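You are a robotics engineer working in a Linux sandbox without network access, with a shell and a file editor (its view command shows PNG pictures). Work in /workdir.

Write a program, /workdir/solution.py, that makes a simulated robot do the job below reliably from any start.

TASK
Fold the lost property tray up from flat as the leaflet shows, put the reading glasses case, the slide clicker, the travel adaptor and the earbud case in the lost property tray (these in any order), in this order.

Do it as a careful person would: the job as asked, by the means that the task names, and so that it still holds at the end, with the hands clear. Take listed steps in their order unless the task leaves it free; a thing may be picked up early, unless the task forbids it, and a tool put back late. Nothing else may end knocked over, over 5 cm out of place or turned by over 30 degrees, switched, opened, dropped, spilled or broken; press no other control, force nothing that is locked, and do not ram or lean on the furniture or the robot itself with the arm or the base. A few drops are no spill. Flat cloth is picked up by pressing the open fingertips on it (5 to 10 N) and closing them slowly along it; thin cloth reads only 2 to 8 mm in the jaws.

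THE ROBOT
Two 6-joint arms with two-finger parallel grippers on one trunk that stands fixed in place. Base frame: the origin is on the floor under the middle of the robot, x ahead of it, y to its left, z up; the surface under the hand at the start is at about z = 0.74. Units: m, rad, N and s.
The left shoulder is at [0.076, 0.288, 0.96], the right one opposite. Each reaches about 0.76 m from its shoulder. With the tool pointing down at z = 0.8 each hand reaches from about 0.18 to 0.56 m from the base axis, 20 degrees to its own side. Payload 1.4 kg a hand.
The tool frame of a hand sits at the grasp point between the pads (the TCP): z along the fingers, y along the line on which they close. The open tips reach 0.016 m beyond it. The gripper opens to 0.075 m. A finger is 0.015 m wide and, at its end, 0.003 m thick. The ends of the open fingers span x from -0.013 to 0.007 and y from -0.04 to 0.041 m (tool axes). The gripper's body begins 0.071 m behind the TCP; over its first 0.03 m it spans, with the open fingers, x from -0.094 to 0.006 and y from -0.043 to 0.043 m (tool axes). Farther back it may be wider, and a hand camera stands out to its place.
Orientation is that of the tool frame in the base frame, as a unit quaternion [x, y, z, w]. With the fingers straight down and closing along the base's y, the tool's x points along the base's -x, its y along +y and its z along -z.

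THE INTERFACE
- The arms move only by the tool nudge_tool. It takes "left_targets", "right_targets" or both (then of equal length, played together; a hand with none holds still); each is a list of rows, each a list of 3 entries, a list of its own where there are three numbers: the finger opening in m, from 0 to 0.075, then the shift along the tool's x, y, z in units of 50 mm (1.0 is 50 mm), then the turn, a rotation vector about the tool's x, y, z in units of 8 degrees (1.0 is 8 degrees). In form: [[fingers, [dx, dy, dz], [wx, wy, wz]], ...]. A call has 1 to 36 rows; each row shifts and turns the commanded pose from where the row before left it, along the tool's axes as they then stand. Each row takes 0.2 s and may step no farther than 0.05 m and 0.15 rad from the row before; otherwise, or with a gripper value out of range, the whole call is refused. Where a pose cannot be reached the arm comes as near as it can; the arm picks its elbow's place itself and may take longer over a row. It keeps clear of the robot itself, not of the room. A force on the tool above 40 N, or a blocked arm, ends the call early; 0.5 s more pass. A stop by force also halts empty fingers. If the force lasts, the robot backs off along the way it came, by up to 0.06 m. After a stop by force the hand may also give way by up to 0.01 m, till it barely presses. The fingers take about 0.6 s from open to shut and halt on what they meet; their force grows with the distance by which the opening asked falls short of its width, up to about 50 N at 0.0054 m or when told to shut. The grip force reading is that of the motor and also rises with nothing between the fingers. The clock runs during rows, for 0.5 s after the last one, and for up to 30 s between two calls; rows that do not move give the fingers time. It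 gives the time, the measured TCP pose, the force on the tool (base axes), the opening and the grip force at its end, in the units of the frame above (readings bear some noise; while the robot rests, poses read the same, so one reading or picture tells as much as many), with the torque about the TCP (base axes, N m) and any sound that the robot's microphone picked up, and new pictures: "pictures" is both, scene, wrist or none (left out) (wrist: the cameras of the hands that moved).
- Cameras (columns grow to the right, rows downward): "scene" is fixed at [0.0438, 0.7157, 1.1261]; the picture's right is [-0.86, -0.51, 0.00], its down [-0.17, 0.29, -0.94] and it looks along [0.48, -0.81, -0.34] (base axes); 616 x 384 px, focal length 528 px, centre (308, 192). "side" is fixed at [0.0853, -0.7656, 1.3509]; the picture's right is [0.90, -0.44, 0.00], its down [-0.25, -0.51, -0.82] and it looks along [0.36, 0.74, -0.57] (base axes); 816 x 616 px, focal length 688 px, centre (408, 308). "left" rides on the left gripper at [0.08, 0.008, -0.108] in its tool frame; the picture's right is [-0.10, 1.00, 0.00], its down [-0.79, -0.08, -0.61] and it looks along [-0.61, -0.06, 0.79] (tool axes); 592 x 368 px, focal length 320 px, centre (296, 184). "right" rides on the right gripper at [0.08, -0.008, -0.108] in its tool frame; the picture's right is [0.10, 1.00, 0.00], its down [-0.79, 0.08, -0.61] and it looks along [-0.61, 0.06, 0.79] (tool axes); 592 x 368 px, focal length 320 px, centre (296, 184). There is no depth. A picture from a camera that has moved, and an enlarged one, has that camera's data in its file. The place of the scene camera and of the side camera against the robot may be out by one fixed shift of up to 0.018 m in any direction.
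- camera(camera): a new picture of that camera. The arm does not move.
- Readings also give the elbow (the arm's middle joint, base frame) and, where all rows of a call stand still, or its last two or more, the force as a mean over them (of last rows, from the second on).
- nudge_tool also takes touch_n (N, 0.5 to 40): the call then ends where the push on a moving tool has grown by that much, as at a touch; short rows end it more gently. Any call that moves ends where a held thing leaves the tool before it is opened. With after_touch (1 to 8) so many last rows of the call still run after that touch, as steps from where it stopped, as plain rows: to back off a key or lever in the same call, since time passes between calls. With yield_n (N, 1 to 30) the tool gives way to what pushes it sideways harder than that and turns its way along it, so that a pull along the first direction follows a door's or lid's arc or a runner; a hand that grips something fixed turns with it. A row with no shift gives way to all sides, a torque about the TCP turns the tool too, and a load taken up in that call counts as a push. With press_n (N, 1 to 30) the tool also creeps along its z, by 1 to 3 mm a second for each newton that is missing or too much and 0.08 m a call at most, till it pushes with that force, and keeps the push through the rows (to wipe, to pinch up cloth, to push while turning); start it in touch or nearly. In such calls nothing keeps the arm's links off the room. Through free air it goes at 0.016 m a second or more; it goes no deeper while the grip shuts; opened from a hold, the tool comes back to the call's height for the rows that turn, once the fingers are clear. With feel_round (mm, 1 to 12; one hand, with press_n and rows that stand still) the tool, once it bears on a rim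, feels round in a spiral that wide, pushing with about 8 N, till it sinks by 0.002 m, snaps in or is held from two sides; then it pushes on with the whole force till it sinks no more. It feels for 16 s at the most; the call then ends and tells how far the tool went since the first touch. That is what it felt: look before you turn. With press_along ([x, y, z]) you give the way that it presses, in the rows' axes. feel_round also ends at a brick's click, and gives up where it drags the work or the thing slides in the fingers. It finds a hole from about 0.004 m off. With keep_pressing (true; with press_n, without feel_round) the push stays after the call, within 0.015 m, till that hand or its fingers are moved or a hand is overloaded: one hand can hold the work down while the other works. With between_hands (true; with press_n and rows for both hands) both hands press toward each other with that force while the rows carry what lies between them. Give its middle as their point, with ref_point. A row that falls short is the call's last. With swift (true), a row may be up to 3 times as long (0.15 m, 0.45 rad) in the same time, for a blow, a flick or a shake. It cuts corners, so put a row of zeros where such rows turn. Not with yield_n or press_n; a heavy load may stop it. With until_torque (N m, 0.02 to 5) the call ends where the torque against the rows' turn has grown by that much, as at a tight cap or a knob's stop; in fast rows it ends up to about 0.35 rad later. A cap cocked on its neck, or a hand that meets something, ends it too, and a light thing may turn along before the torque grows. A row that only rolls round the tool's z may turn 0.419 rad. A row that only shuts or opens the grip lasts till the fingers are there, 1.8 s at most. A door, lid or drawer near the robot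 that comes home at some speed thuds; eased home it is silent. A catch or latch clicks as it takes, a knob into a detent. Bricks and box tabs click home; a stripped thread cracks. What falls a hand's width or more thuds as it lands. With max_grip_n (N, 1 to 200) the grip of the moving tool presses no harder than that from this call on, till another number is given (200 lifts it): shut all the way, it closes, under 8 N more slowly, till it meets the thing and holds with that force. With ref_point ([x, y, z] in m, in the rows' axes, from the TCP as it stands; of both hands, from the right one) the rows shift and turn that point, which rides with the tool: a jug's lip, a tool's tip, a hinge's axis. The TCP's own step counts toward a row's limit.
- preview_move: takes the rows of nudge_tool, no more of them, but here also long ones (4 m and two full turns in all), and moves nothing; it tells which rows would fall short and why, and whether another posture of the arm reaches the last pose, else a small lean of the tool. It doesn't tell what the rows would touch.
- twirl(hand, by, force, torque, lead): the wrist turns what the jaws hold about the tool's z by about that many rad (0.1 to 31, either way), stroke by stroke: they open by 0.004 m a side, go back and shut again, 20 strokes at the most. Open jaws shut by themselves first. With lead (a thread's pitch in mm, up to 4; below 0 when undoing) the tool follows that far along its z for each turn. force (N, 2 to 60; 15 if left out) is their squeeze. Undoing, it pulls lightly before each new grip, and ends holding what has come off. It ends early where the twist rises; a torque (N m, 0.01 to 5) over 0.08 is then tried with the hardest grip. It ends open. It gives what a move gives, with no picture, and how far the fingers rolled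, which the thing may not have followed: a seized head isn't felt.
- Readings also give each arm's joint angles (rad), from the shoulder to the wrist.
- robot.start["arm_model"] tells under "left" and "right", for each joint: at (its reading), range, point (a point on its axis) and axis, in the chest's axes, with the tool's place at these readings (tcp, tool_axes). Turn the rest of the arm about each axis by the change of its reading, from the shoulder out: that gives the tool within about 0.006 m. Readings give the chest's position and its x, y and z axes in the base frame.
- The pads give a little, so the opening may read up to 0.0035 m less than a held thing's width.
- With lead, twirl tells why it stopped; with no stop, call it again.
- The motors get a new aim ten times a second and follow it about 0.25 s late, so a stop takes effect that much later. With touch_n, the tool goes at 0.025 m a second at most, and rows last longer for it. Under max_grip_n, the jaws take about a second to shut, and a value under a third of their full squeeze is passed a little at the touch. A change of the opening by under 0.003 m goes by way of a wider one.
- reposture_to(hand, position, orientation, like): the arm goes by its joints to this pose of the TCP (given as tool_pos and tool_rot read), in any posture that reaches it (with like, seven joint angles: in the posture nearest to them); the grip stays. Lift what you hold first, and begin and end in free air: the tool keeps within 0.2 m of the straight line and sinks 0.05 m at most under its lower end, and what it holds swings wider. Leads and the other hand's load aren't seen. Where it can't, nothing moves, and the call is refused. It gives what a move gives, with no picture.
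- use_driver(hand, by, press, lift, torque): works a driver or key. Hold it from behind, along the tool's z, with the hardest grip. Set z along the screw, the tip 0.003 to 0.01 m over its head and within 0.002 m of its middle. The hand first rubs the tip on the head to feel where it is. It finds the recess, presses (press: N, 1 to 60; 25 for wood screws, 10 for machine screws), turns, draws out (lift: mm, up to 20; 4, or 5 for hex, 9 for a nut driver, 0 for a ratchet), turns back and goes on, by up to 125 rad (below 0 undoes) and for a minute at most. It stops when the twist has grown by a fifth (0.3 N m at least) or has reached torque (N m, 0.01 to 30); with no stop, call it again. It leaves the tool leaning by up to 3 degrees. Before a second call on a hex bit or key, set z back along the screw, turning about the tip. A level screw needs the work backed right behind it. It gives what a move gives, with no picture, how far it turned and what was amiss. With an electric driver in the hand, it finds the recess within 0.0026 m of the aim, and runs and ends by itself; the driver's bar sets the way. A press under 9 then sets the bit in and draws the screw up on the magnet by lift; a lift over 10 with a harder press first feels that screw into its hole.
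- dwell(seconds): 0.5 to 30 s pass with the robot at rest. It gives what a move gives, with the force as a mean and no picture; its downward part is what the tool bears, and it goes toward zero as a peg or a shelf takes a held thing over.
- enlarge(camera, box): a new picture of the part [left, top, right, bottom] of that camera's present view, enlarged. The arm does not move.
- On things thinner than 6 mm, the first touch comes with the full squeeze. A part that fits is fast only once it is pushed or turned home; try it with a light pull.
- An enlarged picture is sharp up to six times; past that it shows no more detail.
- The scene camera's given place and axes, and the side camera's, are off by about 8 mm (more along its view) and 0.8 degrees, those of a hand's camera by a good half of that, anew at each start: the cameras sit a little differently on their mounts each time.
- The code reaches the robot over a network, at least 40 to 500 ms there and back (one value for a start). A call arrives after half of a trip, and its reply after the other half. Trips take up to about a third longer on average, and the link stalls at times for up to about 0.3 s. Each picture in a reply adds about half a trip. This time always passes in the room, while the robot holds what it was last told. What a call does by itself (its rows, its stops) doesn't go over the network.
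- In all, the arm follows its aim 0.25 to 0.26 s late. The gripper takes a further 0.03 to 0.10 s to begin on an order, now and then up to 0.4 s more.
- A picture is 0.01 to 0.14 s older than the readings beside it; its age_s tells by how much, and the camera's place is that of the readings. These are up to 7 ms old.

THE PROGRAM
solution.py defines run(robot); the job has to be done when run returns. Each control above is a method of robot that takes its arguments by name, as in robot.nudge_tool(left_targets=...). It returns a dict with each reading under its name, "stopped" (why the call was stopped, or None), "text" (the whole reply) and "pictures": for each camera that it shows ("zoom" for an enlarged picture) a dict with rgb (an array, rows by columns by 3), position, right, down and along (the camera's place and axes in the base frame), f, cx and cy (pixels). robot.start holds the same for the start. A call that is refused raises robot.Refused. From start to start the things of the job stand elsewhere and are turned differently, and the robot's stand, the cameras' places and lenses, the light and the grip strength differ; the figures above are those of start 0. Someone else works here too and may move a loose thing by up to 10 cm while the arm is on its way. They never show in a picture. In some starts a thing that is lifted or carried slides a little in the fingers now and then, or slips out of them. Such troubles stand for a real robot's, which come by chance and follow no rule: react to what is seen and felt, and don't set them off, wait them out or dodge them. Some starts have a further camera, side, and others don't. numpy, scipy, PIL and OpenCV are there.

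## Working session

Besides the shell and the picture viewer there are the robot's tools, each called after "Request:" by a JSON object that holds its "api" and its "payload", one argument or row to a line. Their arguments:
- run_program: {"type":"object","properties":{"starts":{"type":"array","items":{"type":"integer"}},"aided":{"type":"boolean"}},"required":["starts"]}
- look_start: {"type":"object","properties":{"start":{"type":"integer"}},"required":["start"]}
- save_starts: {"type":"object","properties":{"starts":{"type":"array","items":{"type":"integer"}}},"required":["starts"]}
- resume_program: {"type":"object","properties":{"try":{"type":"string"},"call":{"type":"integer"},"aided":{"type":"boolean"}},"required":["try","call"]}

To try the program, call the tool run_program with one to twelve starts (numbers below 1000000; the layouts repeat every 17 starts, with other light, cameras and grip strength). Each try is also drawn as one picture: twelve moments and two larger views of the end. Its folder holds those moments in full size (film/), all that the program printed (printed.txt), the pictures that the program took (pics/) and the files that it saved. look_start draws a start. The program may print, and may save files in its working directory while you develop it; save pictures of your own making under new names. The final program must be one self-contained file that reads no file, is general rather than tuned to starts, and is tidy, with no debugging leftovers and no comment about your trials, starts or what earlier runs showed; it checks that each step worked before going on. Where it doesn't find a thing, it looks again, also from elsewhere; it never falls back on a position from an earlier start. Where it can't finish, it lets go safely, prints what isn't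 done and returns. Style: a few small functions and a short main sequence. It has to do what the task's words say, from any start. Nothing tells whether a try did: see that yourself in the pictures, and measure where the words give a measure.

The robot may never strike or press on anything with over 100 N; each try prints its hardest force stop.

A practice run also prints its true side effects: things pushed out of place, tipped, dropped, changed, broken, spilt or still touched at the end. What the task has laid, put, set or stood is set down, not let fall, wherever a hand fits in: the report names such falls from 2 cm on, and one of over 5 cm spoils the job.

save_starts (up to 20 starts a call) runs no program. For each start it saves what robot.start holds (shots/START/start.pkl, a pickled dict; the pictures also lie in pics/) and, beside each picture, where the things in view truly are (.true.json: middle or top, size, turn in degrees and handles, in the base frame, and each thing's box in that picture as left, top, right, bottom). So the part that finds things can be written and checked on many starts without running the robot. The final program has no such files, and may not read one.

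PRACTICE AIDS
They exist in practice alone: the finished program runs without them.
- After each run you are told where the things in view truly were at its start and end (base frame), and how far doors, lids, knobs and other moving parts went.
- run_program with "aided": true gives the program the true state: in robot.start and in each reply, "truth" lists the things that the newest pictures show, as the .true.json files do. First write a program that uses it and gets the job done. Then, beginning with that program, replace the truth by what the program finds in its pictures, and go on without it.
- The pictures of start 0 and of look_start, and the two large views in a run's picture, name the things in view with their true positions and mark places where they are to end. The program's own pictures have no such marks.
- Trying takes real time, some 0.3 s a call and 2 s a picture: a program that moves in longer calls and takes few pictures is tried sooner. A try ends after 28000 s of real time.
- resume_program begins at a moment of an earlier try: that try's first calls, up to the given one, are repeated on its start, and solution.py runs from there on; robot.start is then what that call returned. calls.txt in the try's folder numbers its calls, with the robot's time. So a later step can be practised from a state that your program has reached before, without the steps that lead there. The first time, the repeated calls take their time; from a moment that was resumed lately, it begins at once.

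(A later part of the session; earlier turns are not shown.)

```bash
cd /workdir; cat dev/vis.py dev/core.py
```

```text
import numpy as np, cv2
from scipy.spatial.transform import Rotation as Rot
from scipy.ndimage import map_coordinates
def rv(v): return cv2.Rodrigues(np.array(v,float))[0]
def Rz(a): return rv([0,0,np.radians(a)])
TABLE=0.74; HALF=0.0015
def tray_panels():
    """name: (parent, hinge point, hinge axis, outline); flat blank, x across, y along, in m"""
    P={'floor':(None,(0,0),(0,0,1),[(76.5,-123.3),(76.5,123.3),(-76.5,123.3),(-76.5,-123.3)])}
    for a in(1,-1):
        P['wall',a]=('floor',(76.5*a,0),(0,-a,0),[(76.5*a,-120),(129.3*a,-120),(129.3*a,120),(76.5*a,120)])
        P['outer',a]=('floor',(0,123.3*a),(a,0,0),[(77.5,123.3*a),(77.5,176.3*a),(-77.5,176.3*a),(-77.5,123.3*a)])
        P['top',a]=(('outer',a),(0,176.3*a),(a,0,0),[(73.5,176.3*a),(73.3,183*a),(-73.3,183*a),(-73.5,176.3*a)])
        P['inner',a]=(('top',a),(0,183*a),(a,0,0),[(x,y*a) for x,y in[(73.3,183),(70.2,233),(55,233),(54,236),(28,236),(27,233),(-27,233),(-28,236),(-54,236),(-55,233),(-70.2,233),(-73.3,183)]])
        for b in(1,-1):
            P['ear',a,b]=(('wall',a),(0,119.9*b),(b,0,0),[(x*a,y*b) for x,y in[(79.5,120),(127.5,120),(123.7,167),(111,191.3),(82.8,191.3),(79.5,188)]])
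    out={}
    for k,(par,h,ax,poly) in P.items():
        poly=np.array(poly)/1000
        if cv2.contourArea(poly.astype(np.float32),True)<0: poly=poly[::-1]
        out[k]=(par,np.array([h[0]/1000,h[1]/1000,0]),np.array(ax,float),np.c_[poly,np.zeros(len(poly))])
    return out
PANELS=tray_panels(); NAMES=list(PANELS)
def edge_samples(step=0.005):
    S=[]
    for i,k in enumerate(NAMES):
        poly=PANELS[k][3]
        for p,q in zip(poly,np.roll(poly,-1,0)):
            L=np.linalg.norm(q-p); n=int(L/step); t=(q-p)/L
            for s in(np.arange(n)+.5)/max(n,1): S.append([i,*(p+s*(q-p)),*t,t[1],-t[0],0])
    S+=[[0,0.0402*a,0.1165*b,0,1,0,0,0,1,0] for a in(1,-1) for b in(1,-1)]
    S=np.array(S); return S[:,0].astype(int),S[:,1:4],S[:,4:7],S[:,7:10]
SI,SP,ST,SN=edge_samples()
def frames(pose,ang):
    F={'floor':(Rz(pose[2]),np.array([pose[0],pose[1],TABLE+HALF]))}
    for k in NAMES[1:]:
        par,h,ax,_=PANELS[k]; R,t=F[par]; r=rv(ax*np.radians(ang.get(k,0)))
        F[k]=(R@r,t+R@(h-r@h))
    return np.array([F[k][0] for k in NAMES]),np.array([F[k][1] for k in NAMES])
def cam_of(pic): return np.array(pic['position']),np.array([pic['right'],pic['down'],pic['along']]).T
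def proj(pic,cam,P):
    d=(P-cam[0])@cam[1]; z=np.maximum(d[...,2:],0.01)
    return d[...,:2]/z*pic['f']+[pic['cx']-.5,pic['cy']-.5]
def tints(rgb):
    im=cv2.GaussianBlur(rgb.astype(np.float32),(0,0),0.7)+3; L=np.log(im)
    return L[...,0]-L[...,1],L[...,1]-L[...,2],im.max(2)
def card_tint(rgb):
    rg,gb,v=tints(rgb); w=(v>90)&(rg+gb<0.42)&(rg+gb>0.05)
    return np.array([0.16,0.22])+((np.median(rg[w]),np.median(gb[w])) if w.sum()>2000 else (0.05,0.2))
def classify(pic):
    if 'cls' not in pic:
        known=getattr(pic.get('arm'),'tint',None); rg,gb,v=tints(pic['rgb']); t=card_tint(pic['rgb']) if known is None else known
        rg,gb=rg-t[0],gb-t[1]; low=-0.08 if known is None else -0.05
        card=(rg>low)&(rg<0.18)&(rg+gb>-0.18)&(gb>-0.14)&(v>42); back=~card&(rg<low)&(v>62)
        if known is not None: back=(back|(v<42))&~pic['arm'].blind
        pic['cls']=card,back,np.log(pic['rgb'].astype(np.float32).sum(2)+30),rg
    return pic['cls']
def cover(pic,cam,Rs,ts,first=0):
    H,W=pic['rgb'].shape[:2]; m=np.zeros((H,W),np.uint8)
    for k,R,t in list(zip(NAMES,Rs,ts))[first:]:
        for s in(-HALF,0,HALF):
            cv2.fillPoly(m,[np.clip(proj(pic,cam,(PANELS[k][3]+[0,0,s])@R.T+t)*16,-3e5,3e5).round().astype(np.int32)],1,shift=4)
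    return m
def points(Rs,ts,idx,side): return np.einsum('nij,nj->ni',Rs[SI[idx]],SP[idx]+side[:,None]*[0,0,HALF])+ts[SI[idx]]
def match(pic,cam,Rs,ts,reach):
    """silhouette samples of the model and where the picture has them"""
    card,table,lum,_=classify(pic); H,W=card.shape; idx=np.arange(len(SI)); one=np.ones(len(SI))
    a,b=proj(pic,cam,points(Rs,ts,idx,one)),proj(pic,cam,points(Rs,ts,idx,-one))
    P=points(Rs,ts,idx,0*one); m=proj(pic,cam,P)
    t=proj(pic,cam,P+0.002*np.einsum('nij,nj->ni',Rs[SI],ST))-m; o=proj(pic,cam,P+0.002*np.einsum('nij,nj->ni',Rs[SI],SN))-m
    n=np.c_[t[:,1],-t[:,0]]/(np.linalg.norm(t,axis=1)[:,None]+1e-9); n*=np.sign((n*o).sum(1))[:,None]
    side=np.sign(((a-b)*n).sum(1)); uv=np.where(side[:,None]>0,a,b)
    ok=(uv>2).all(1)&(uv[:,0]<W-3)&(uv[:,1]<H-3)&(((P-cam[0])@cam[1])[:,2]>0.04)
    cov=cover(pic,cam,Rs,ts)
    for d in(2.5,5): ok&=map_coordinates(cov,(uv+d*n).T[::-1],order=0)==0
    idx,uv,n,side=idx[ok],uv[ok],n[ok],side[ok]
    w=max(3,reach//3); s=np.arange(-reach-w-3,reach+w+3); g=(uv[:,None]+s[None,:,None]*n[:,None]).transpose(2,0,1)[::-1]
    C,T=[np.cumsum(map_coordinates(x.astype(np.float32),g,order=0),1) for x in(card,table)]
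    j=np.arange(w+3,len(s)-w-3)
    inn=(C[:,j-2]-C[:,j-2-w])/w; out=(T[:,j+w]-T[:,j])/w
    sc=np.minimum(inn,out)+0.2*(inn+out)-0.25*(T[:,j]-T[:,j-2])/2-0.15*np.abs(s[j])/reach
    best=sc.argmax(1); r=np.arange(len(idx)); good=np.minimum(inn,out)[r,best]>0.6
    fine=s[j[best]][:,None]+np.arange(-3,3.6,0.5)
    Lp=map_coordinates(lum,(uv[:,None]+fine[...,None]*n[:,None]).transpose(2,0,1)[::-1],order=1,mode='nearest')
    gr=np.maximum(np.diff(Lp,axis=1)*np.sign(Lp[:,-1:]-Lp[:,:1]+0.1),0)**3+1e-12; d=(gr*(fine[:,1:]-0.25)).sum(1)/gr.sum(1)
    found=[idx[good],side[good],(uv+d[:,None]*n)[good],n[good]]
    return (*map(np.concatenate,zip(found,*slots(pic,cam,Rs,ts,reach))),len(idx))
def slots(pic,cam,Rs,ts,reach):
    """where the picture has the floor's slots"""
    card,back,_,rg=classify(pic); H,W=card.shape; hidden=cover(pic,cam,Rs,ts,1); r=min(reach+2,20)
    for i in range(len(SI)-4,len(SI)):
        box=lambda x,y:proj(pic,cam,(SP[i]+np.array([(x,y,HALF),(-x,y,HALF),(-x,-y,HALF),(x,-y,HALF)]))@Rs[0].T+ts[0])
        inner,outer=box(0.0157,0.0022),box(0.021,0.0045); lo=np.floor(outer.min(0)).astype(int); hi=np.ceil(outer.max(0)).astype(int)+1; mid=inner.mean(0)
        if (lo<r).any() or (hi>[W-r,H-r]).any() or map_coordinates(hidden,inner.T[::-1],order=0).any(): continue
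        masks=[cv2.resize(cv2.fillPoly(np.zeros(4*(hi-lo)[::-1],np.float32),[((q-lo+0.375)*4).round().astype(np.int32)],1),None,fx=0.25,fy=0.25,interpolation=cv2.INTER_AREA) for q in(inner,outer)]
        if masks[0].sum()<20: continue
        ring=masks[1]-masks[0]; part=np.s_[lo[1]-r:hi[1]+r,lo[0]-r:hi[0]+r]
        score=cv2.matchTemplate(np.clip(-rg[part],0,0.16).astype(np.float32),masks[0]/masks[0].sum()-ring/ring.sum(),cv2.TM_CCORR)
        score*=cv2.matchTemplate(card[part].astype(np.float32),ring/ring.sum(),cv2.TM_CCORR)>0.6
        if score.max()<0.04: continue
        w=np.maximum(score-0.85*score.max(),0); at=mid-r+[(w*k).sum()/w.sum() for k in np.indices(w.shape)[::-1]]
        yield np.full(8,i),np.ones(8),np.tile(at,(8,1)),np.tile(np.eye(2),(4,1))
def fit(pics,model,x0,sigma,reaches=(40,25,12,6,4),mean=None,extra=lambda x:np.zeros(0)):
    """model(x) -> (Rs, ts, cams)"""
    x=np.array(x0,float); mean=x.copy() if mean is None else mean; sigma=np.array(sigma,float)
    for reach in reaches:
        Rs,ts,cams=model(x); M=[match(p,c,Rs,ts,reach) for p,c in zip(pics,cams)]
        def res(x):
            Rs,ts,cams=model(x)
            return np.concatenate([((proj(p,c,points(Rs,ts,m[0],m[1]))-m[2])*m[3]).sum(1) for p,c,m in zip(pics,cams,M)])
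        r=res(x); Jm=np.array([(res(x+0.01*sigma*e)-r)/0.01 for e in np.eye(len(x))]).T
        re=extra(x); Je=np.array([(extra(x+0.01*sigma*e)-re)/0.01 for e in np.eye(len(x))]).T
        d=np.zeros(len(x)); k=max(0.8,reach/6)
        for it in range(8):
            e=r+Jm@d; w=1/(1+(e/(k*(3 if it<2 else 1)))**2)/(2*k)**2
            A=Jm.T@(w[:,None]*Jm)+Je.T@Je+np.eye(len(x)); d=-np.linalg.solve(A,Jm.T@(w*r)+Je.T@re+(x-mean)/sigma)
        x=x+d*sigma
    e=res(x); return x,dict(n=len(e),inl=int((np.abs(e)<1.5).sum()),tot=sum(m[4] for m in M),rms=float(np.median(np.abs(e))) if len(e) else 9,sd=np.sqrt(np.diag(np.linalg.inv(A)))*sigma,M=M,A=A)
def draw(pic,cam,Rs,ts,M=None):
    im=np.clip(pic['rgb'][...,::-1]*1.3,0,255).astype(np.uint8).copy()
    for k,R,t in zip(NAMES,Rs,ts):
        cv2.polylines(im,[np.clip(proj(pic,cam,PANELS[k][3]@R.T+t)*16,-3e5,3e5).round().astype(np.int32)],True,(0,255,0),1,cv2.LINE_AA,shift=4)
    if M is not None:
        for p in M[2]: cv2.circle(im,tuple(p.round().astype(int)),1,(0,0,255),-1)
    return im
DOWN=np.diag([-1.,1,-1]); JOINTS=[0,1,3,4,5,6]
SAG=np.radians([0,0.1,0.05,0.75,1.0,0]); LAG=np.radians([0.14,0.28,0.15,0.25,0.18,0.24])
def turn(axis,a):
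    x,y,z=axis; K=np.array([[0,-z,y],[z,0,-x],[-y,x,0]]); return np.eye(3)+np.sin(a)*K+(1-np.cos(a))*K@K
def rotvec(R): return Rot.from_matrix(R).as_rotvec()
def tool(yaw=0,tx=0,ty=0):
    """fingers down, camera looking along yaw, then leant so that the fingers point tx, ty degrees along x, y"""
    return rv(np.radians([ty,-tx,0]))@Rz(yaw)@DOWN
KP=np.array([76,76,76,10.5,10.5,11.]); FLEX=np.radians([0.1,0.1,0.05,0.75,1.0,0.5]); NOLOAD=np.zeros(6)
class Unreachable(Exception): pass
class Arm:
    def __init__(s,name,start):
        m=start['arm_model'][name]; s.name=name; s.side=1 if name=='left' else -1
        chest=np.array(start['chest position'])
        s.at=np.array(m['at'])[JOINTS]; s.lo,s.hi=np.array(m['range'])[JOINTS].T
        s.pts=np.array(m['point'])[JOINTS]+chest; ax=np.array(m['axis'])[JOINTS]; s.ax=ax/np.linalg.norm(ax,axis=1)[:,None]
        s.tcp=np.array(m['tcp'])+chest; s.axes=Rot.from_matrix(np.array(m['tool_axes']).T).as_matrix()
        s.err=np.zeros(12); s.read(start); s.gap=min(0.075,s.width); s.sync()
    def fk(s,q):
        R,t,P,A=np.eye(3),np.zeros(3),[],[]
        for p,a,d in zip(s.pts,s.ax,q-s.at):
            P.append(R@p+t); A.append(R@a); r=turn(a,d); t=t+R@(p-r@p); R=R@r
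        return R@s.tcp+t,R@s.axes,np.array(P),np.array(A)
    def ik(s,p,R,q):
        for _ in range(30):
            a,B,P,A=s.fk(q); e=np.r_[p-a,0.2*rotvec(R@B.T)]
            if e@e<1e-10: return q
            Jm=np.vstack([np.cross(A,a-P).T,0.2*A.T]); d=np.linalg.solve(Jm.T@Jm+1e-5*np.eye(6),Jm.T@e)
            q=q+d*min(1,0.4/np.abs(d).max())
        return None
    def sag(s,q):
        p,R,P,A=s.fk(q); tau=np.zeros(6)
        for c,m,j in(((P[1]+P[2])/2,1.4,2),((P[2]+P[3])/2,1.0,3),(P[4],0.8,4),(p+R@[-0.044,0,-0.11],0.9,6)):
            tau[:j]+=(A[:j]*np.cross(c-P[:j],[0,0,-9.8*m])).sum(1)
        return SAG*tau
    def read(s,r):
        n=s.name; s.seen=np.array(r[n+'_tool_pos']),Rot.from_quat(r[n+'_tool_rot']).as_matrix()
        q=np.array(r[n+'_joint angles'])[JOINTS]; k=s.ik(*s.seen,q); s.q=q if k is None else k
        s.width=r[n+'_finger_gap']; s.force=np.array(r[n+'_wrist_force'])
    def true(s):
        return s.fk(s.q+s.sag(s.q)+s.err[:6]-FLEX*KP*(s.qc+s.trim-s.q)*s.load.any())[:2]
    def sync(s): s.cmd=s.seen; s.qc=s.q; s.trim=np.zeros(6); s.load=NOLOAD; s.goal=s.true()
    def torques(s,q,load):
        p,R,P,A=s.fk(q); return np.cross(A,p-P)@load[:3]+A@load[3:]
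    def fine(s,path):
        """the joint path in steps that fit a row"""
        out,last,pose=[],s.qc,s.cmd
        for q,gap in path:
            for n in range(1,99):
                Q=[last+(q-last)*i/n for i in range(1,n+1)]; F=[pose]+[s.fk(k+s.trim) for k in Q]
                if all(np.linalg.norm(a[0]-b[0])<0.045 and np.linalg.norm(rotvec(a[1].T@b[1]))<0.14 for a,b in zip(F,F[1:])): break
            out+=[(k,gap) for k in Q]; last,pose=q,F[-1]
        return out
    def joints(s,p,R,q=None,margin=0.02,load=NOLOAD):
        q=s.ik(p,R,s.qc if q is None else q)
        if q is None: return None
        q=q-s.err[:6]-s.sag(q)+(1/KP+FLEX)*s.torques(q,load)
        return q if (q>s.lo+margin).all() and (q<s.hi-margin).all() else None
def between(a,b,f): return a[0]+f*(b[0]-a[0]),rv(f*rotvec(b[1]@a[1].T))@a[1]
STIFF=[]
class Rig:
    def __init__(s,robot):
        s.robot=robot; s.r=robot.start; s.left,s.right=s.arms=[Arm(n,robot.start) for n in('left','right')]
        s.pose=None; s.stops=0; s.ang={}; s.truth={}; s.note(s.r)
    def note(s,r):
        for t in r.get('truth',[]): s.truth[t['name'].replace('lost property tray','').strip() or 'tray']=t
    def W(s,x,y,z): return np.array([s.pose[0],s.pose[1],TABLE])+Rz(s.pose[2])@[x,y,z]
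    def local(s,p): return Rz(-s.pose[2])@(p-[s.pose[0],s.pose[1],TABLE])
    def at(s,x,y,z,R,gap=None,off=(0,0,0.016),push=(0,0,0),twist=(0,0,0)):
        T=Rz(s.pose[2]); R=T@R; F=T@push; return s.W(x,y,z)-R@off,R,gap,np.r_[F,T@twist+np.cross(R@off,F)]
    def path(s,arm,ways,step,ang):
        a,g,q,la,out=arm.goal,arm.gap,arm.qc,arm.load,[]
        for w in ways:
            b=(a[0] if w[0] is None else np.array(w[0],float),a[1] if w[1] is None else w[1]); gg=g if w[2] is None else w[2]
            lb=w[3] if len(w)>3 else NOLOAD
            n=max(1,int(np.ceil(max(np.linalg.norm(lb-la)/5,np.linalg.norm(lb[3:]-la[3:])/0.4,np.linalg.norm(b[0]-a[0])/step,np.linalg.norm(rotvec(b[1]@a[1].T))/ang))))
            for i in range(1,n+1):
                q=arm.joints(*between(a,b,i/n),q,load=la+(lb-la)*i/n)
                if q is None: raise Unreachable(f'{arm.name} hand cannot reach {between(a,b,i/n)[0].round(3)}')
                out.append((q,gg))
            a,g,la=b,gg,lb
        return out,(a,la)
    def play(s,paths,hold=0,**kw):
        paths={a:a.fine(p) for a,p in paths.items()}; n=max(map(len,paths.values()))+hold; rows={}
        for arm,path in paths.items():
            rows[arm]=[]
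            for q,g in path+path[-1:]*(n-len(path)):
                p,R=arm.cmd; arm.cmd=arm.fk(q+arm.trim)[:2]; arm.qc=q; arm.gap=g
                rows[arm].append([float(np.clip(g,0,0.075)),(R.T@(arm.cmd[0]-p)/0.05).round(6).tolist(),(rotvec(R.T@arm.cmd[1])/np.radians(8)).round(6).tolist()])
        pics=kw.pop('pictures','none')
        for i in range(0,n,36):
            before=[a.force.round().astype(int).tolist() for a in s.arms]
            s.r=s.robot.nudge_tool(**{a.name+'_targets':r[i:i+36] for a,r in rows.items()},pictures=pics if i+36>=n else 'none',**kw); s.note(s.r)
            for a in s.arms: a.read(s.r); STIFF.append(np.r_[a.qc+a.trim-a.q,a.torques(a.q,np.r_[a.force,s.r[a.name+'_wrist_torque']])])
            short=[k for k in s.r if 'out of reach' in k or 'short' in k]
            for k in s.r:
                if 'sound' in k or 'heard' in k: print('SOUND',k,s.r[k])
            if s.r['stopped'] or short:
                print('STOP',(s.r['stopped'] or '').split('): ')[-1][:22],where(),before,(s.r['stopped'] or '')[:0]+s.r['text'][s.r['text'].find('row'):][:12],*[s.r[k].split(':')[1][:34] for k in short])
                for a in s.arms: a.sync()
                s.stops+=1
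                return False
        return True
    def go(s,plans,step=0.03,ang=0.11,**kw):
        paths={}; goals={}
        for arm,w in plans.items(): paths[arm],goals[arm]=s.path(arm,[w] if isinstance(w,tuple) else w,step,ang)
        for arm in goals: arm.goal,arm.load=goals[arm]
        return s.play(paths,**kw)
    def swing(s,plans,**kw):
        """by the joints, through free air"""
        paths={}
        for arm,(p,R,g,*_) in plans.items():
            q=arm.joints(p,R)
            if q is None: raise Unreachable(f'{arm.name} hand cannot reach {np.round(p,3)}')
            arm.trim=np.zeros(6); arm.load=NOLOAD; g=arm.gap if g is None else g
            paths[arm]=[(q,g)]; arm.goal=np.array(p,float),R
        return s.play(paths,**kw)
    def settle(s,arms,tol=0.001,tries=3):
        for _ in range(tries):
            todo=[a for a in arms if np.linalg.norm(a.fk(a.q)[0]-a.fk(a.qc)[0])>tol]
            if not todo: break
            for a in todo: a.trim=np.clip(a.trim+a.qc-a.q,-0.012,0.012)
            s.play({a:[(a.qc,a.gap)] for a in todo})
    def shot(s,arm):
        r=s.r if arm.name in s.r.get('pictures',{}) else s.robot.camera(camera=arm.name); s.note(r)
        pic=r['pictures'][arm.name]; pic.update(arm=arm,q=arm.q,gap=arm.width,sag=arm.sag(arm.q),tool=arm.fk(arm.q)[:2]); return pic
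def hand_cam(pic,err,slack=np.zeros(6)):
    """the true tool pose and camera pose of a hand's picture"""
    p0,R0=pic['tool']; c,C=cam_of(pic); p,R=pic['arm'].fk(pic['q']+pic['sag']+err[:6]+slack)[:2]
    return (p,R),(p+R@(R0.T@(c-p0)+err[6:9]),R@rv(err[9:])@R0.T@C)
def find_tip(rgb,uv,w=45):
    x0,y0=int(uv[0]-w),int(uv[1]-w); v=rgb[y0:y0+2*w+15,x0:x0+2*w].max(2).astype(np.float32)
    v=cv2.resize(v,None,fx=3,fy=3,interpolation=cv2.INTER_LINEAR)
    n,lab=cv2.connectedComponents((v<62).astype(np.uint8)); low=lab[-1][lab[-1]>0]
    if not len(low): return None
    ys,xs=np.nonzero(lab==np.bincount(low).argmax()); top=ys.min()
    if top<9 or top>len(v)-30 or np.ptp(xs[ys<top+24])>45: return None
    cx=int(xs[ys<top+9].mean()); col=v[top-9:top+15,cx]; mid=(col[0]+col[-1])/2
    y=top-9+np.interp(-mid,-np.minimum.accumulate(col),np.arange(24))
    return np.array([x0+(xs[(ys>y+3)&(ys<y+9)].mean()-1)/3,y0+(y-1)/3])
def tip_marks(pics):
    out=[]
    for sg in(1,-1):
        P=np.array([0.0055,sg*(pics[0]['gap']/2+0.0015),0.0155]); p,R=pics[0]['tool']
        T=find_tip(np.percentile([k['rgb'] for k in pics],65,axis=0),proj(pics[0],cam_of(pics[0]),p+R@P))
        if T is not None and np.isfinite(T).all(): out.append((P,T))
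    return out
def coarse_blank(pics,ang={},cams=None):
    cell=0.005; X,Y=np.meshgrid(np.arange(0,0.95,cell),np.arange(-0.65,0.65,cell),indexing='ij')
    Rs,ts=frames(np.zeros(3),ang); polys=[PANELS[k][3]@R.T+t for k,R,t in zip(NAMES,Rs,ts)]
    P=np.stack([X,Y,0*X+np.vstack(polys)[:,2].mean()*0.6+0.4*TABLE],-1); vote=np.zeros(X.shape,np.float32)
    for pic in pics:
        card,table=classify(pic)[:2]; cam=hand_cam(pic,pic['err'])[1] if 'err' in pic else cam_of(pic); uv=proj(pic,cam,P).astype(np.float32)
        vote+=cv2.remap(card.astype(np.float32)-table,uv[...,0],uv[...,1],cv2.INTER_LINEAR)*((P-cam[0])@cam[1][:,2]>0.05)
    best=(-1e9,)
    for psi in range(-90,90,2):
        m=np.zeros((121,121),np.uint8)
        for k in polys: cv2.fillPoly(m,[((k@Rz(psi).T)[:,1::-1]/cell+60).round().astype(np.int32)],1)
        t=2*m.astype(np.float32)-cv2.dilate(m,np.ones((13,13),np.uint8))
        _,v,_,(j,i)=cv2.minMaxLoc(cv2.filter2D(vote,-1,t,borderType=cv2.BORDER_CONSTANT)); best=max(best,(v,X[i,j],Y[i,j],psi))
    return np.array(best[1:],float)
ERR_SD=np.r_[.008,.015,.015,.05,.035,.035,[.005]*3,[.009]*3]; SLACK_SD=np.radians([.15,.1,.1,.3,.3,.25])
def calibrate(g,pics):
    marks={a:tip_marks([p for p in pics if p['arm'] is a]) for a in g.arms}
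    def part(x,p): i=3+12*g.arms.index(p['arm']); return x[i:i+12]
    def model(x):
        return (*frames(x[:3],{}),[hand_cam(p,part(x,p),x[27+6*i:33+6*i] if len(x)>27 else 0)[1] for i,p in enumerate(pics)])
    def extra(x):
        out=[]
        for a in g.arms:
            p=next(k for k in pics if k['arm'] is a); (t,R),cam=hand_cam(p,part(x,p))
            out+=[(proj(p,cam,t+R@P)-uv)/0.7 for P,uv in marks[a]]
        return np.concatenate(out+[[]])
    sd=np.r_[.02,.02,4,ERR_SD,ERR_SD]; x0=np.r_[g.pose,np.zeros(24)]
    x,info=fit(pics,model,x0,sd,(45,45,30,20,12),extra=extra)
    pad=np.zeros(6*len(pics))
    x,info=fit(pics,model,np.r_[x,pad],np.r_[sd,np.tile(SLACK_SD,len(pics))],(8,4),np.r_[x0,pad],extra)
    g.pose=x[:3]
    for i,a in enumerate(g.arms): a.err=x[3+12*i:15+12*i]; a.goal=a.true()
    print('CAL',g.pose,info['inl'],info['tot'],round(info['rms'],2),[len(m) for m in marks.values()])
    learn_looks(g.arms,pics,*model(x))
def learn_looks(arms,pics,Rs,ts,cams):
    """the card's tint in each hand's camera, and the part of its picture that the open gripper fills"""
    for a in arms:
        mine=[(p,c) for p,c in zip(pics,cams) if p['arm'] is a]
        a.tint=np.median(np.concatenate([np.dstack(tints(p['rgb'])[:2])[(cover(p,c,Rs,ts)>0)&classify(p)[0]] for p,c in mine]),axis=0)
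        a.blind=cv2.dilate((np.max([tints(p['rgb'])[2] for p,_ in mine],axis=0)<100).astype(np.uint8),np.ones((9,9),np.uint8))>0
def view(arm,target,dist,yaw,lean):
    """tool pose whose camera, lean degrees off straight down, has target in the clear part of its picture"""
    R=Rz(yaw)@rv([0,np.radians(20-lean),0])@DOWN
    return np.array(target)-R@(np.array([0.08,0,-0.108])+dist*np.array([-np.sin(0.35),0,np.cos(0.35)])),R,0.075
def home(arm): return np.array([0.27,0.3*arm.side,0.96]),DOWN,0.075
def reachable_view(arm,target,dist,yaw,leans):
    for d in(dist,dist-0.03,dist-0.06):
        for lean in leans:
            v=view(arm,target,d,yaw,lean)
            if v[0][2]>TABLE+0.1 and v[0][0]>0.17 and arm.joints(*v[:2],arm.at,0.08) is not None: return v
def survey(g):
    g.pose=coarse_blank(list(g.robot.start['pictures'].values()))
    g.swing({a:home(a) for a in g.arms}); pics=[]
    for a in g.arms:
        for x,y,dist,yaw in((0,0.13,0.34,-5),(0,0.05,0.33,-45),(0,0.1,0.3,-85),(-0.03,0.17,0.26,-45),(0.04,0.17,0.26,10)):
            v=reachable_view(a,g.W(x,y*a.side,0),dist,yaw*a.side,(10,20,30,40,50))
            if v: g.swing({a:v},hold=2,pictures='wrist'); pics.append(g.shot(a))
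        g.swing({a:home(a)})
    g.calpics=pics
    return calibrate(g,pics)
```

```bash
cd /workdir; cat dev/trk.py dev/dbg.py dev/fold.py dev/e30.py
```

```text
def agreement(pics,cams,Rs,ts):
    """card pixels that the model explains, and pixels that speak against it"""
    yes=no=0
    for pic,cam in zip(pics,cams):
        card,table=classify(pic)[:2]; m=cover(pic,cam,Rs,ts); near=cv2.dilate(m,np.ones((31,31),np.uint8))>0; m=m>0
        yes+=(card&m).sum(); no+=(table&m).sum()+(card&near&~m).sum()
    return yes,no
def refit(pics,pose,ang,joints,spread,reaches):
    """fits the tray's pose and its creases to hand pictures; the last picture fixes the frame"""
    loose=[c for c in NAMES[1:] if c not in joints and (ang.get(c,0)>5 or c[0]=='ear' and ang.get(('wall',c[1]),0)>55)]
    free=[*joints,*loose]; n=len(free); k=len(pics); base=[hand_cam(p,p['err']) for p in pics]
    folds=lambda x:{**ang,**dict(zip(free,x[3:]))}
    def model(x):
        cams=[]
        for ((t,_),(c,C)),e in zip(base,x[3+n:].reshape(k,6)): r=rv(e[3:]); cams.append((t+e[:3]+r@(c-t),r@C))
        return (*frames(x[:3],folds(x)),cams)
    sd=np.r_[.015,.015,4,[spread]*len(joints),[4]*len(loose),[.006,.006,.005,.02,.02,.02]*(k-1),.0003,.0003,.004,.02,.02,.004]
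    x,info=fit(pics,model,np.r_[pose,[ang.get(c,0) for c in free],np.zeros(6*k)],sd,reaches)
    Rs,ts,cams=model(x); yes,no=agreement(pics,cams,Rs,ts)
    return no/(yes+1),x[:3],folds(x),info,(Rs,ts,cams),x
def refine(pics,pose,ang,joints=(),guesses=((),),spread=12,reaches=(30,18,9,4)):
    return min((refit(pics,pose,{**ang,**dict(zip(joints,k))},joints,spread,reaches) for k in guesses),key=lambda r:r[0])
import pickle
from PIL import Image
np.set_printoptions(precision=4,suppress=True,linewidth=200)
LOG=open('log.txt','w')
def print(*a): LOG.write(' '.join(map(str,a))+'\n'); LOG.flush()
def tkey(g,k):
    flip=(g.truth['tray']['yaw']-g.pose[2])%360>180; w=k.split()
    a={'back':'N','front':'F'} if not flip else {'back':'F','front':'N'}; b={'right':'L','left':'R'} if not flip else {'right':'R','left':'L'}
    if w[-1]=='ear': return 'e'+a[w[1]]+b[w[0]]
    if len(w)==2: return a[w[0]]
    return {'outer':'o','wall':'t','inner':'i'}[w[1]]+b[w[0]]
def state(g):
    t=g.truth['tray']; d=g.local(np.array(t['centre']))*1000
    return ' '.join(sorted(f"{tkey(g,k)}={t['now']:.1f}" for k,t in g.truth.items() if 'now' in t and abs(t['now'])>0.25))+f" | tray {d[0]:.0f},{d[1]:.0f},{d[2]:.0f} {(t['yaw']-g.pose[2])%180-90:.0f} tilt {t['tilt']}"
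def show(g,a,tag='',off=(0,0,0.016)):
    p,R=a.true(); f=lambda p,R:(g.local(p+R@np.array(off))*1000).round(0).astype(int)
    print(tag,a.name[0],'tip',f(p,R),'aim',f(*a.goal),'gap',round(a.width*1000),'|',state(g))
def zoom(g,P,half,name,cam='scene'):
    c=g.robot.start['pictures'][cam]; H,W=c['rgb'].shape[:2]; u,v=proj(c,cam_of(c),np.array(P)); w=half*c['f']/((P-c['position'])@c['along']); h=w*H/W
    r=g.robot.enlarge(camera=cam,box=[int(max(0,u-w)),int(max(0,v-h)),int(min(W,u+w)),int(min(H,v+h))]); g.note(r)
    Image.fromarray(r['pictures']['zoom']['rgb']).save(f'z{len(ZN):02d}_{name}.png'); ZN.append(1)
def snap(g,a,name):
    pic=g.shot(a); Image.fromarray(pic['rgb']).save(f'z{len(ZN):02d}_{name}.png'); ZN.append(1); return pic
ZN=[]
def keep(pic): return {k:(v.name if k=='arm' else v) for k,v in pic.items() if k!='cls'}
def sh(g,A,t):
    p,R=A.true(); print(t,[(g.local(p+R@[0,k*A.width/2,0.016])*1000).round().astype(int).tolist() for k in(1,-1)],round(A.width*1e3,1),g.r[A.name+'_grip_force'],(Rz(-g.pose[2])@A.force).round().astype(int),state(g))
def ang(g,key):
    if key not in [tkey(g,k) for k,t in g.truth.items() if "now" in t]: return 0
    return next(t['now'] for k,t in g.truth.items() if 'now' in t and tkey(g,k)==key)
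def brief(g,A,key):
    f=Rz(-g.pose[2])@A.force
    return f"{ang(g,key):.0f}°/{A.width*1e3:.0f}mm/{g.r[A.name+'_grip_force']:.0f}N/({f[0]:.0f},{f[1]:.0f},{f[2]:.0f})"
SHOTS=[]
def peek(g,A,tag):
    "aided stand-in for the camera: keeps the picture and the truth"
    return
    k=keep(pic); k.update(tag=tag,err=A.err,pose=g.pose.copy(),ang={tkey(g,n):t['now'] for n,t in g.truth.items() if 'now' in t}); SHOTS.append(k)
    pickle.dump(SHOTS,open('shots.pkl','wb'))
def tipzoom(g,A,name):
    r=g.robot.enlarge(camera=A.name,box=[166,60,426,222]); g.note(r)
    Image.fromarray(r['pictures']['zoom']['rgb']).save(f'z{len(ZN):02d}_{name}.png'); ZN.append(1)
class Count:
    def __init__(s,robot): s.robot=robot; s.n=0; s.start=robot.start; s.Refused=robot.Refused
    def __getattr__(s,k):
        def f(**kw): s.n+=1; return getattr(s.robot,k)(**kw)
        return f
def ckpt(g,name):
    d={k:v for k,v in g.__dict__.items() if k in('pose','t0','ang','truth')}; st=g.robot.start
    pickle.dump((d,[a.__dict__ for a in g.arms],{k:v for k,v in st.items() if k!='pictures' or name=='cal'},g.robot.n),open(name+'.pkl','wb')); print('CKPT',name,g.robot.n)
CAL='/workdir/runs/041_start4/cal.pkl'
def resume(robot,path):
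    d,arms,st,*n=pickle.load(open(path,'rb')); robot=Count(robot); robot.n=n[0] if n else 13; now=robot.start; robot.start=dict(st,pictures=pickle.load(open(CAL,'rb'))[2]['pictures']); g=Rig(robot); g.__dict__.update(d)
    for a,k in zip(g.arms,arms): a.__dict__.update(k); a.read(now)
    return g
def keepshots(g,pics):
    SHOTS.append(([keep(p) for p in pics],g.pose.copy(),dict(g.ang),{tkey(g,n):t['now'] for n,t in g.truth.items() if 'now' in t})); pickle.dump(SHOTS,open('shots.pkl','wb'))
import inspect
def where(): return '<'.join(f'{f.function}:{f.lineno}' for f in inspect.stack()[2:] if f.function not in('go','swing','play','follow','run','<module>','run_path') and 'solution' in f.filename)[:40]
sin=lambda a:np.sin(np.radians(a)); cos=lambda a:np.cos(np.radians(a))
UP=np.array([0,0,1.])
def rise(g,A,dz,**kw): g.go({A:(A.goal[0]+[0,0,dz],A.goal[1],None)},**kw)
def tip(g,A,off):
    p,R=A.true(); return g.local(p+R@np.array(off))
class Edge:
    def __init__(s,g,A,hinge,out,key,pitch=0):
        s.pitch=rv([0,np.radians(pitch),0])
        s.g,s.A,s.hinge,s.out,s.key=g,A,np.array([*hinge,0]),np.array([*out,0.]),key
        s.yaw=-90*A.side if out[0] else 0; s.inner=-np.sign(tool(s.yaw)[:,1]@s.out)
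    def __call__(s,d,z,roll,gap,w=None,down=0,M=0,inw=0):
        return s.g.at(*(s.hinge-d*s.out+z*UP),tool(s.yaw,*roll*s.out[:2])@s.pitch,gap,(0.005,s.inner*(gap if w is None else w)/2,0.016),-inw*s.out-down*UP,M*np.cross(s.out,UP))
    def depth(s): return (s.hinge-tip(s.g,s.A,(0,s.inner*s.A.width/2,0.016)))@s.out
    def roll(s): return np.degrees(np.arcsin((s.A.true()[1]@s.pitch.T)[:,2]@Rz(s.g.pose[2])@s.out))
    def brief(s): return brief(s.g,s.A,s.key)
def pinch(P,rest,top,N=25,once=False):
    g,A=P.g,P.A; d=0.011; r0=-4; span=0.053*cos(max(rest-5,0))
    B=lambda:f"{ang(g,P.key):.0f}/{A.width*1e3:.0f}/{g.r[A.name+'_grip_force']:.0f}"
    z=0.012+0.053*sin(max(rest,0)); g.go({A:P(d,z+0.01,r0,0.075)},max_grip_n=200); g.go({A:P(d,z,r0,0.075)},hold=1); g.settle([A]); g.go({A:P(d,0.009,r0,0.075)})
    g.go({A:P(d,0.004,r0,0.075,down=12,M=-0.35)}); anchor(P); L=[]
    g.go({A:lean(P,0,0.075,20,0.034)}); anchor(P)
    g.go({A:[lean(P,0,w,22,0.026,shift=min((0.075-w)/4,0.005)) for w in np.linspace(0.069,span+(0.0018 if P.out[0] else 0.0065),4 if P.out[0] else 3)]},hold=1); anchor(P); L.append(B())
    g.go({A:lean(P,0,A.gap,N,0.01)}); anchor(P)
    g.go({A:lean(P,0,0,N,0.008)},hold=3,max_grip_n=13); anchor(P); L.append(B())
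    r=0
    while r<top and A.width>0.02:
        rs=np.minimum(r+np.array([2.5,5,7.5,10]),top); r=rs[-1]; R=P.base[1]; anchor(P); P.base=P.base[0],R
        ok=g.go({A:[lean(P,k,0,N-min(k/3,11),-0.005-0.0002*k,1,w=A.width) for k in rs]},ang=0.08,hold=1,max_grip_n=13+r/100); L.append(B())
        if not ok or rest<20 and A.width<0.044: break
    if rest>20 and 0.001<A.width<0.043:
        for _ in range(5):
            anchor(P); g.go({A:lean(P,0,0,12,-0.005,w=max(A.width-0.006,0))},hold=2,max_grip_n=26); L.append('c'+B())
            if A.width<0.008: break
    if rest>20 and 0.001<A.width<0.008:
        L+=crease(P,P.roll(),top); g.go({A:P(0.02,0.012,-5,0.05)},hold=2,max_grip_n=200); rise(g,A,0.06)
    else:
        anchor(P); g.go({A:lean(P,-r*0.3,0.075,N-10,w=0.07)},ang=0.13,hold=1,max_grip_n=200); anchor(P)
        g.go({A:lean(P,-r*0.4,0.075,4)}); anchor(P); g.go({A:(A.goal[0]+[0,0,0.05],A.goal[1],0.075)})
    return L
def crease(P,r,top):
    g,A=P.g,P.A; B=lambda:f"{ang(g,P.key):.0f}/{A.width*1e3:.0f}/{g.r[A.name+'_grip_force']:.0f}/{(-P.depth()*1e3):.0f},{tip(g,A,(0,0,0.016))[2]*1e3:.0f}"
    L=[]
    while r<top:
        anchor(P); step=min(16,top-r); r+=step
        base=P.base[0]; P.base=base,P(0,0,r-step,0)[1]
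        g.go({A:lean(P,step,0,12,-0.042-0.00035*r)},max_grip_n=200,ang=0.07); L.append(B())
    anchor(P); P.base=P.base[0],P(0,0,r,0)[1]
    g.go({A:[lean(P,10-r,0,8,-0.02),lean(P,-10-r,0,4)]}); L.append(B())
    return L
class Failed(Exception): pass
def photo(g,A,w):
    g.swing({A:w},hold=2,pictures='wrist'); pic=g.shot(A); pic['err']=A.err; return pic
def overview(g,A,x=0):
    for dist,lean in((0.31,45),(0.29,38),(0.27,30),(0.24,22)):
        for yaw in(-90,-75,-60,-40):
            w=view(A,g.W(x,0.15*A.side,0.02),dist,g.pose[2]+yaw*A.side,lean)
            if A.joints(*w[:2],A.at,0.08) is not None: return photo(g,A,w)
    return photo(g,A,home(A))
def observe(g,pics,joints=(),guesses=((),)):
    miss,pose,ang=refine(pics,g.pose,g.ang,joints,guesses)[:3]
    if miss>0.07:
        m,p,a=refine(pics,coarse_blank(pics,g.ang),g.ang,joints,guesses,reaches=(45,30,18,9,4))[:3]; print('SEARCH',round(miss,3),round(m,3))
        if m<miss: miss,pose,ang=m,p,a
    g.pose,g.ang=pose,ang; keepshots(g,pics)
    return miss
def glance(P,joint,guesses):
    g,A=P.g,P.A; wide=overview(g,A,P.hinge[0]/2); observe(g,[wide],[joint],[(k,) for k in guesses]); rest=g.ang[joint]
    w=P(0.016,0.03+0.053*sin(max(rest,0)),0,0.075)
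    if A.joints(*w[:2]) is None or rest>64: return rest
    g.swing({A:P(0.03,0.08,6,0.075)})
    miss=observe(g,[wide,photo(g,A,w)],[joint],[(rest,)]); rest=g.ang[joint]
    if DEBUG or abs(rest-ang(g,P.key))>5 or miss>0.04: print(f'  seen {rest:.1f}/{ang(g,P.key):.1f} miss {miss:.3f}',g.pose.round(3),state(g).split('|')[1][:15])
    return rest
def finger(g,A,x,y,z,push=0):
    """the shut fingertips on a point of the tray, leant away from the shoulder as far as the reach asks"""
    p=g.W(x,y,z); way=(p-A.pts[1])[:2]; far=np.linalg.norm(way); tilt=np.clip(200*(far-0.38),0,35)*way/far
    R=tool(-15*A.side,tilt[0],tilt[1]-8*A.side); return p-R@[0,0,0.016],R,0.004,np.r_[0,0,-push,0,0,0]
def drag(g,target):
    """slides the tray under the fingertips of both hands"""
    start=g.pose.copy(); d=target-start; x=np.clip(0.42-start[0],-0.055,0); spot={A:(x,0.1*A.side) for A in g.arms}
    g.swing({A:finger(g,A,*spot[A],0.1) for A in g.arms},max_grip_n=200)
    g.go({A:[finger(g,A,*spot[A],0.012),finger(g,A,*spot[A],0.003,9)] for A in g.arms},step=0.02)
    spot={A:tip(g,A,(0,0,0.016)) for A in g.arms}; n=int(np.ceil(max(np.linalg.norm(d[:2])/0.025,abs(d[2])/8))); bias={A:np.zeros(6) for A in g.arms}
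    for i in range(1,n+1):
        g.pose=start+d*i/n; follow(g,{A:finger(g,A,*spot[A],9) for A in g.arms},bias,0.005 if i==n else 0.012,8)
    g.go({A:(*A.true(),None) for A in g.arms}); g.go({A:(A.goal[0]+[0,0,0.09],A.goal[1],None) for A in g.arms}); g.swing({A:home(A) for A in g.arms})
def centre(g,A,x,slack=0.011):
    for _ in range(3):
        target=np.array([x,np.clip(g.pose[1],-0.04,0.04),0])
        if (np.abs(target-g.pose)<[slack,0.02,5]).all(): return
        g.swing({A:home(A)}); drag(g,target); observe(g,[overview(g,A)]); print('drag',target,g.pose.round(3))
    if abs(target[0]-g.pose[0])>slack+0.003: raise Failed('drag')
def wall(g,A,a,x=None):
    P=Edge(g,A,(a*0.0765,0.095*A.side),(a,0),'F' if a>0 else 'N',0 if a>0 else -20); x=0.387 if a>0 else 0.408
    for i in range(8):
        centre(g,A,x,0.013); rest=glance(P,('wall',a),(0,15,30,50,75)); top=62 if a>0 else 54
        if rest>64: print(P.key,'done',rest); return
        if abs(g.pose[0]-x)>0.02: continue
        while top>30 and A.joints(*P(0,0.003,top,0)[:2],load=P(0,0.003,top,0,0,14,0.7)[3]) is None: top-=2
        print(P.key,top,*pinch(P,rest,top))
    raise Failed('wall')
def prebend(g,A):
    b=A.side; k='L' if b>0 else 'R'; P=Edge(g,A,(0,b*0.18),(0,b),'i'+k)
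    for i in range(5):
        if glance(P,('inner',b),(0,12))>6: break
        print(P.key,*pinch(P,0,42))
    else: raise Failed('prebend')
    rise(g,A,0.06); g.swing({A:home(A)})
def hold(g,B,x,y,n):
    H=lambda z,n=0:g.at(x,y,z,tool(0,5,-14*B.side),0.004,push=(0,0,-n))
    g.swing({B:H(0.1)}); g.go({B:H(0.014)}); g.go({B:H(0.004,5)},step=0.005); f=B.force.round(); z=tip(g,B,(0,0,0.016))[2]
    ok=g.go({B:(*B.true(),None,H(0,n)[3])}); print('hold',round(z*1e3),f,B.force.round()); return ok
def unhold(g,B):
    g.go({B:(*B.true(),None)}); rise(g,B,0.1); g.swing({a:home(a) for a in g.arms})
def ear(g,A,a,top=152):
    b=A.side; key='e'+('F' if a>0 else 'N')+('L' if b>0 else 'R'); w=max(g.ang['wall',a],50); l=0.055; start=g.ang.get(('ear',a,b),0)
    def P(phi,gap,z=0.03,out=0):
        yaw=b*(90-phi) if a<0 else -b*(90-phi)
        return g.at(a*(0.0765+out-l*sin(phi)),b*(0.12+l*cos(phi)),z,tool(np.clip(yaw*b,-100,78)*b),gap)
    out=0.038*cos(w)/sin(w); g.swing({A:P(start,0.05,0.12,out)}); phi=start+8
    ok=g.go({A:P(start,0.05,0.03,out)},hold=1) and g.go({A:P(phi,0,0.03,out/2)},hold=4) and 0.001<A.width<0.007; L=[brief(g,A,key)]
    if ok:
        g.go({A:[P(p,0) for p in np.linspace(phi,top,9)[1:]]},ang=0.13); L.append(brief(g,A,key)); phi=88; g.ang['ear',a,b]=75
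        g.go({A:[P(p,0) for p in(130,110,88)]},ang=0.13)
    g.go({A:P(phi,0.03,0.03,out/2)},hold=1); g.go({A:P(phi,0.03,0.11)})
    print(key,' '.join(L),'->',ang(g,key)); return ok
def follow(g,aims,bias,tol=0.0025,tries=3,cap=10):
    """to the aims, pushing more or less till the hands are there; bias keeps the extra push"""
    for k in range(tries):
        was={A:A.true()[0] for A in aims}; g.go({A:(p,R,gap,load+bias[A]) for A,(p,R,gap,load) in aims.items()},step=0.015); done=True
        for A,w in aims.items():
            now=A.true()[0]; miss=w[0]-now; far=np.linalg.norm(miss); t,_,P,X=A.fk(A.q); J=np.cross(X,t-P).T
            if far<tol: continue
            gain=max(0.8,0.008/far) if np.linalg.norm(now-was[A])<0.0015 else 0.8; done=False
            bias[A][:3]=np.clip(bias[A][:3]+gain*np.linalg.solve(J/KP@J.T,miss),-cap,cap)
        if done: break
    if DEBUG: print('   follow',k,[(bias[A][:3].round(1).tolist(),((w[0]-A.true()[0])*1e3).round().tolist()) for A,w in aims.items()])
    return done
DEBUG=0
class End:
    """poses at one end of the tray, in mm outward from the outer wall's crease and up from the table"""
    def __init__(s,g,A): s.g,s.A,s.b=g,A,A.side; s.ks=[k+('L' if A.side>0 else 'R') for k in'oti']; s.bias={A:np.zeros(6)}
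    def __call__(s,u,z,lean,gap,inw=0,down=0,M=0,finger=1,x=0):
        b=s.b; return s.g.at(x,b*(0.1233+u/1e3),z/1e3,tool(0,0,-b*lean),gap/1e3,(0,finger*b*gap/2e3,0.016),(0,-b*inw,-down),(b*M,0,0))
    def log(s,k=''):
        g,A,b=s.g,s.A,s.b; q=tip(g,A,(0,b*A.width/2,0.016))*1e3; f=Rz(-g.pose[2])@s.bias[A][:3]; lean=np.degrees(np.arcsin(-b*A.true()[1][1,2]))
        print(f' {k} ({b*q[1]-123.3:.0f},{q[2]:.0f},{lean:.0f}) g{A.width*1e3:.0f} b({-b*f[1]:.0f},{-f[2]:.0f})',*[round(ang(g,k)) for k in s.ks],'|',*[round(ang(g,k)) for k in('F','N','eF'+s.ks[0][1],'eN'+s.ks[0][1])])
    def run(s,*ways,tol=0.004,tries=3,cap=4,log=1):
        for w in ways:
            follow(s.g,{s.A:s(*w)},s.bias,tol,tries,cap)
            if log or w is ways[-1]: s.log(tuple(int(k) for k in w[:2]))
    def zoom(s,name): zoom(s.g,s.g.W(0,0.13*s.b,0.05),0.15,name,'side' if s.b<0 else 'scene')
def chain(outer,top,inner,s):
    a=np.radians(np.cumsum([outer,top,inner])); l=np.array([53,6.7,s]); return l@np.cos(a),1.5+l@np.sin(a),90-np.degrees(a[2])
def raise_end(g,A):
    E=End(g,A)
    g.swing({A:E(135,70,40,40)},hold=1,pictures='both',max_grip_n=200); g.go({A:[E(126,15,40,40),E(122,5,40,40)]},step=0.015)
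    E.run((118,3.5,40,40),(104,3.5,40,40,1),(94,10,40,40,2,-1),(82,15,40,36,2,-1),(73,17,40,24,2,-1),cap=2,log=0)
    g.go({A:E(73,17,40,0,2)[:3]+(E(73,17,40,0,2)[3]+E.bias[A],)},hold=3); E.log('clamp')
    if not 0.001<A.width<0.008: return False
    E.run(*[(*chain(o,3,i,14),0,f*sin(o),-f*cos(o)) for o,i,f in((20,44,1),(45,42,2),(68,38,3),(88,34,4))],log=0)
    E.bias[A][:]=0; E.run((*chain(50,3,40,14),0),tries=1); u,z,lean=chain(50,3,40,14)
    g.go({A:E(u+12,z,lean,24)},hold=1); g.go({A:E(u+12,z+55,lean,24)}); E.log('free')
    return True
def roll_end(g,A):
    E=End(g,A); b=A.side
    g.go({A:[E(125,110,20,48),E(125,38,42,48)]})
    E.run((92,38,42,48,1),(70,43,42,48,2),(50,45,42,48,2,1),(26,41,42,48,2,2),(10,40,42,48,3,3),(1,39,42,48,3,3))
    if b<0: E.zoom('over')
    E.run((1,38,23,43,4,6),(1,37,5,38,3,6),(1,24,0,28,2,5))
    if b<0: E.zoom('down')
    E.run((1,22,0,18,1,5),(1,20,0,10,0,5)); g.go({A:E(1,20,0,0,0,5)},hold=4,max_grip_n=25); E.log('pinch')
    g.go({A:E(1,16,0,0,0,14)},hold=2); E.log('press')
    g.go({A:E(12,22,0,34)},hold=2,max_grip_n=200); E.log('open'); g.go({A:E(12,120,0,34)},hold=1,pictures='both'); print(state(g)); E.zoom('done')
def look(g,A,joints,guesses):
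    miss=observe(g,[overview(g,A)],joints,guesses); g.swing({A:home(A)})
    print('look',round(miss,3),g.pose.round(3),[round(g.ang[j]) for j in joints],state(g).split('|')[1][:15])
def ears(g):
    L,R=g.arms
    for A,B in((L,R),(R,L)):
        keys=[('ear',a,A.side) for a in(-1,1)]
        for _ in range(5):
            centre(g,A,0.405,0.02); look(g,A,keys,[(i,j) for i in(0,75) for j in(0,75)]); todo=[k for k in keys if g.ang[k]<62]
            if not todo: break
            stops=g.stops; hold(g,B,0,0.11*B.side,13)
            for k in todo:
                if g.stops>stops or not ear(g,A,k[1]): break
            unhold(g,B)
        else: raise Failed('ears')
def ends(g):
    L,R=g.arms
    for A,B in((L,R),(R,L)):
        keys=[(k,A.side) for k in('outer','top','inner')]
        look(g,A,keys,[(0,0,10)]); hold(g,B,0,0.085*B.side,15)
        try: raise_end(g,A) and roll_end(g,A)
        except Unreachable as e: print(e)
        unhold(g,B); look(g,A,keys,[(0,0,10),(45,0,15),(45,40,45),(90,90,90)]); print(state(g))
def anchor(P):
    p,R=P.A.true(); P.base=p+R@[0.005,P.inner*P.A.width/2,0.016],R; P.w=P.A.width
def lean(P,roll,gap,down,at=0,inw=0,w=None,shift=0):
    """from the anchored pose: rolled about the inner tip, pressing at a point that far outside it"""
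    out=Rz(P.g.pose[2])@P.out; axis=np.cross(out,UP); I,R0=P.base; R=rv(axis*np.radians(roll))@R0
    off=np.array([0.005,P.inner*(P.w if w is None else w)/2,0.016]); F=-inw*out-down*UP
    return I+shift*out-R@off,R,gap,np.r_[F,np.cross(R@off+at*out,F)]
def run(robot):
    g=Rig(Count(robot)); survey(g); L,R=g.arms; ckpt(g,'cal')
    try:
        A=L if g.pose[1]>0 else R; centre(g,A,0.395); g.swing({A:home(A)})
        for H in g.arms: prebend(g,H)
        A=L if g.pose[1]>0 else R
        for a in(1,-1): wall(g,A,a)
        g.swing({A:home(A)}); ckpt(g,'walls'); ears(g); print(state(g)); ckpt(g,'ears'); zoom(g,g.W(0,0,0.04),0.25,'ears','scene'); ends(g)
    except (Unreachable,Failed) as e: print(e)
```

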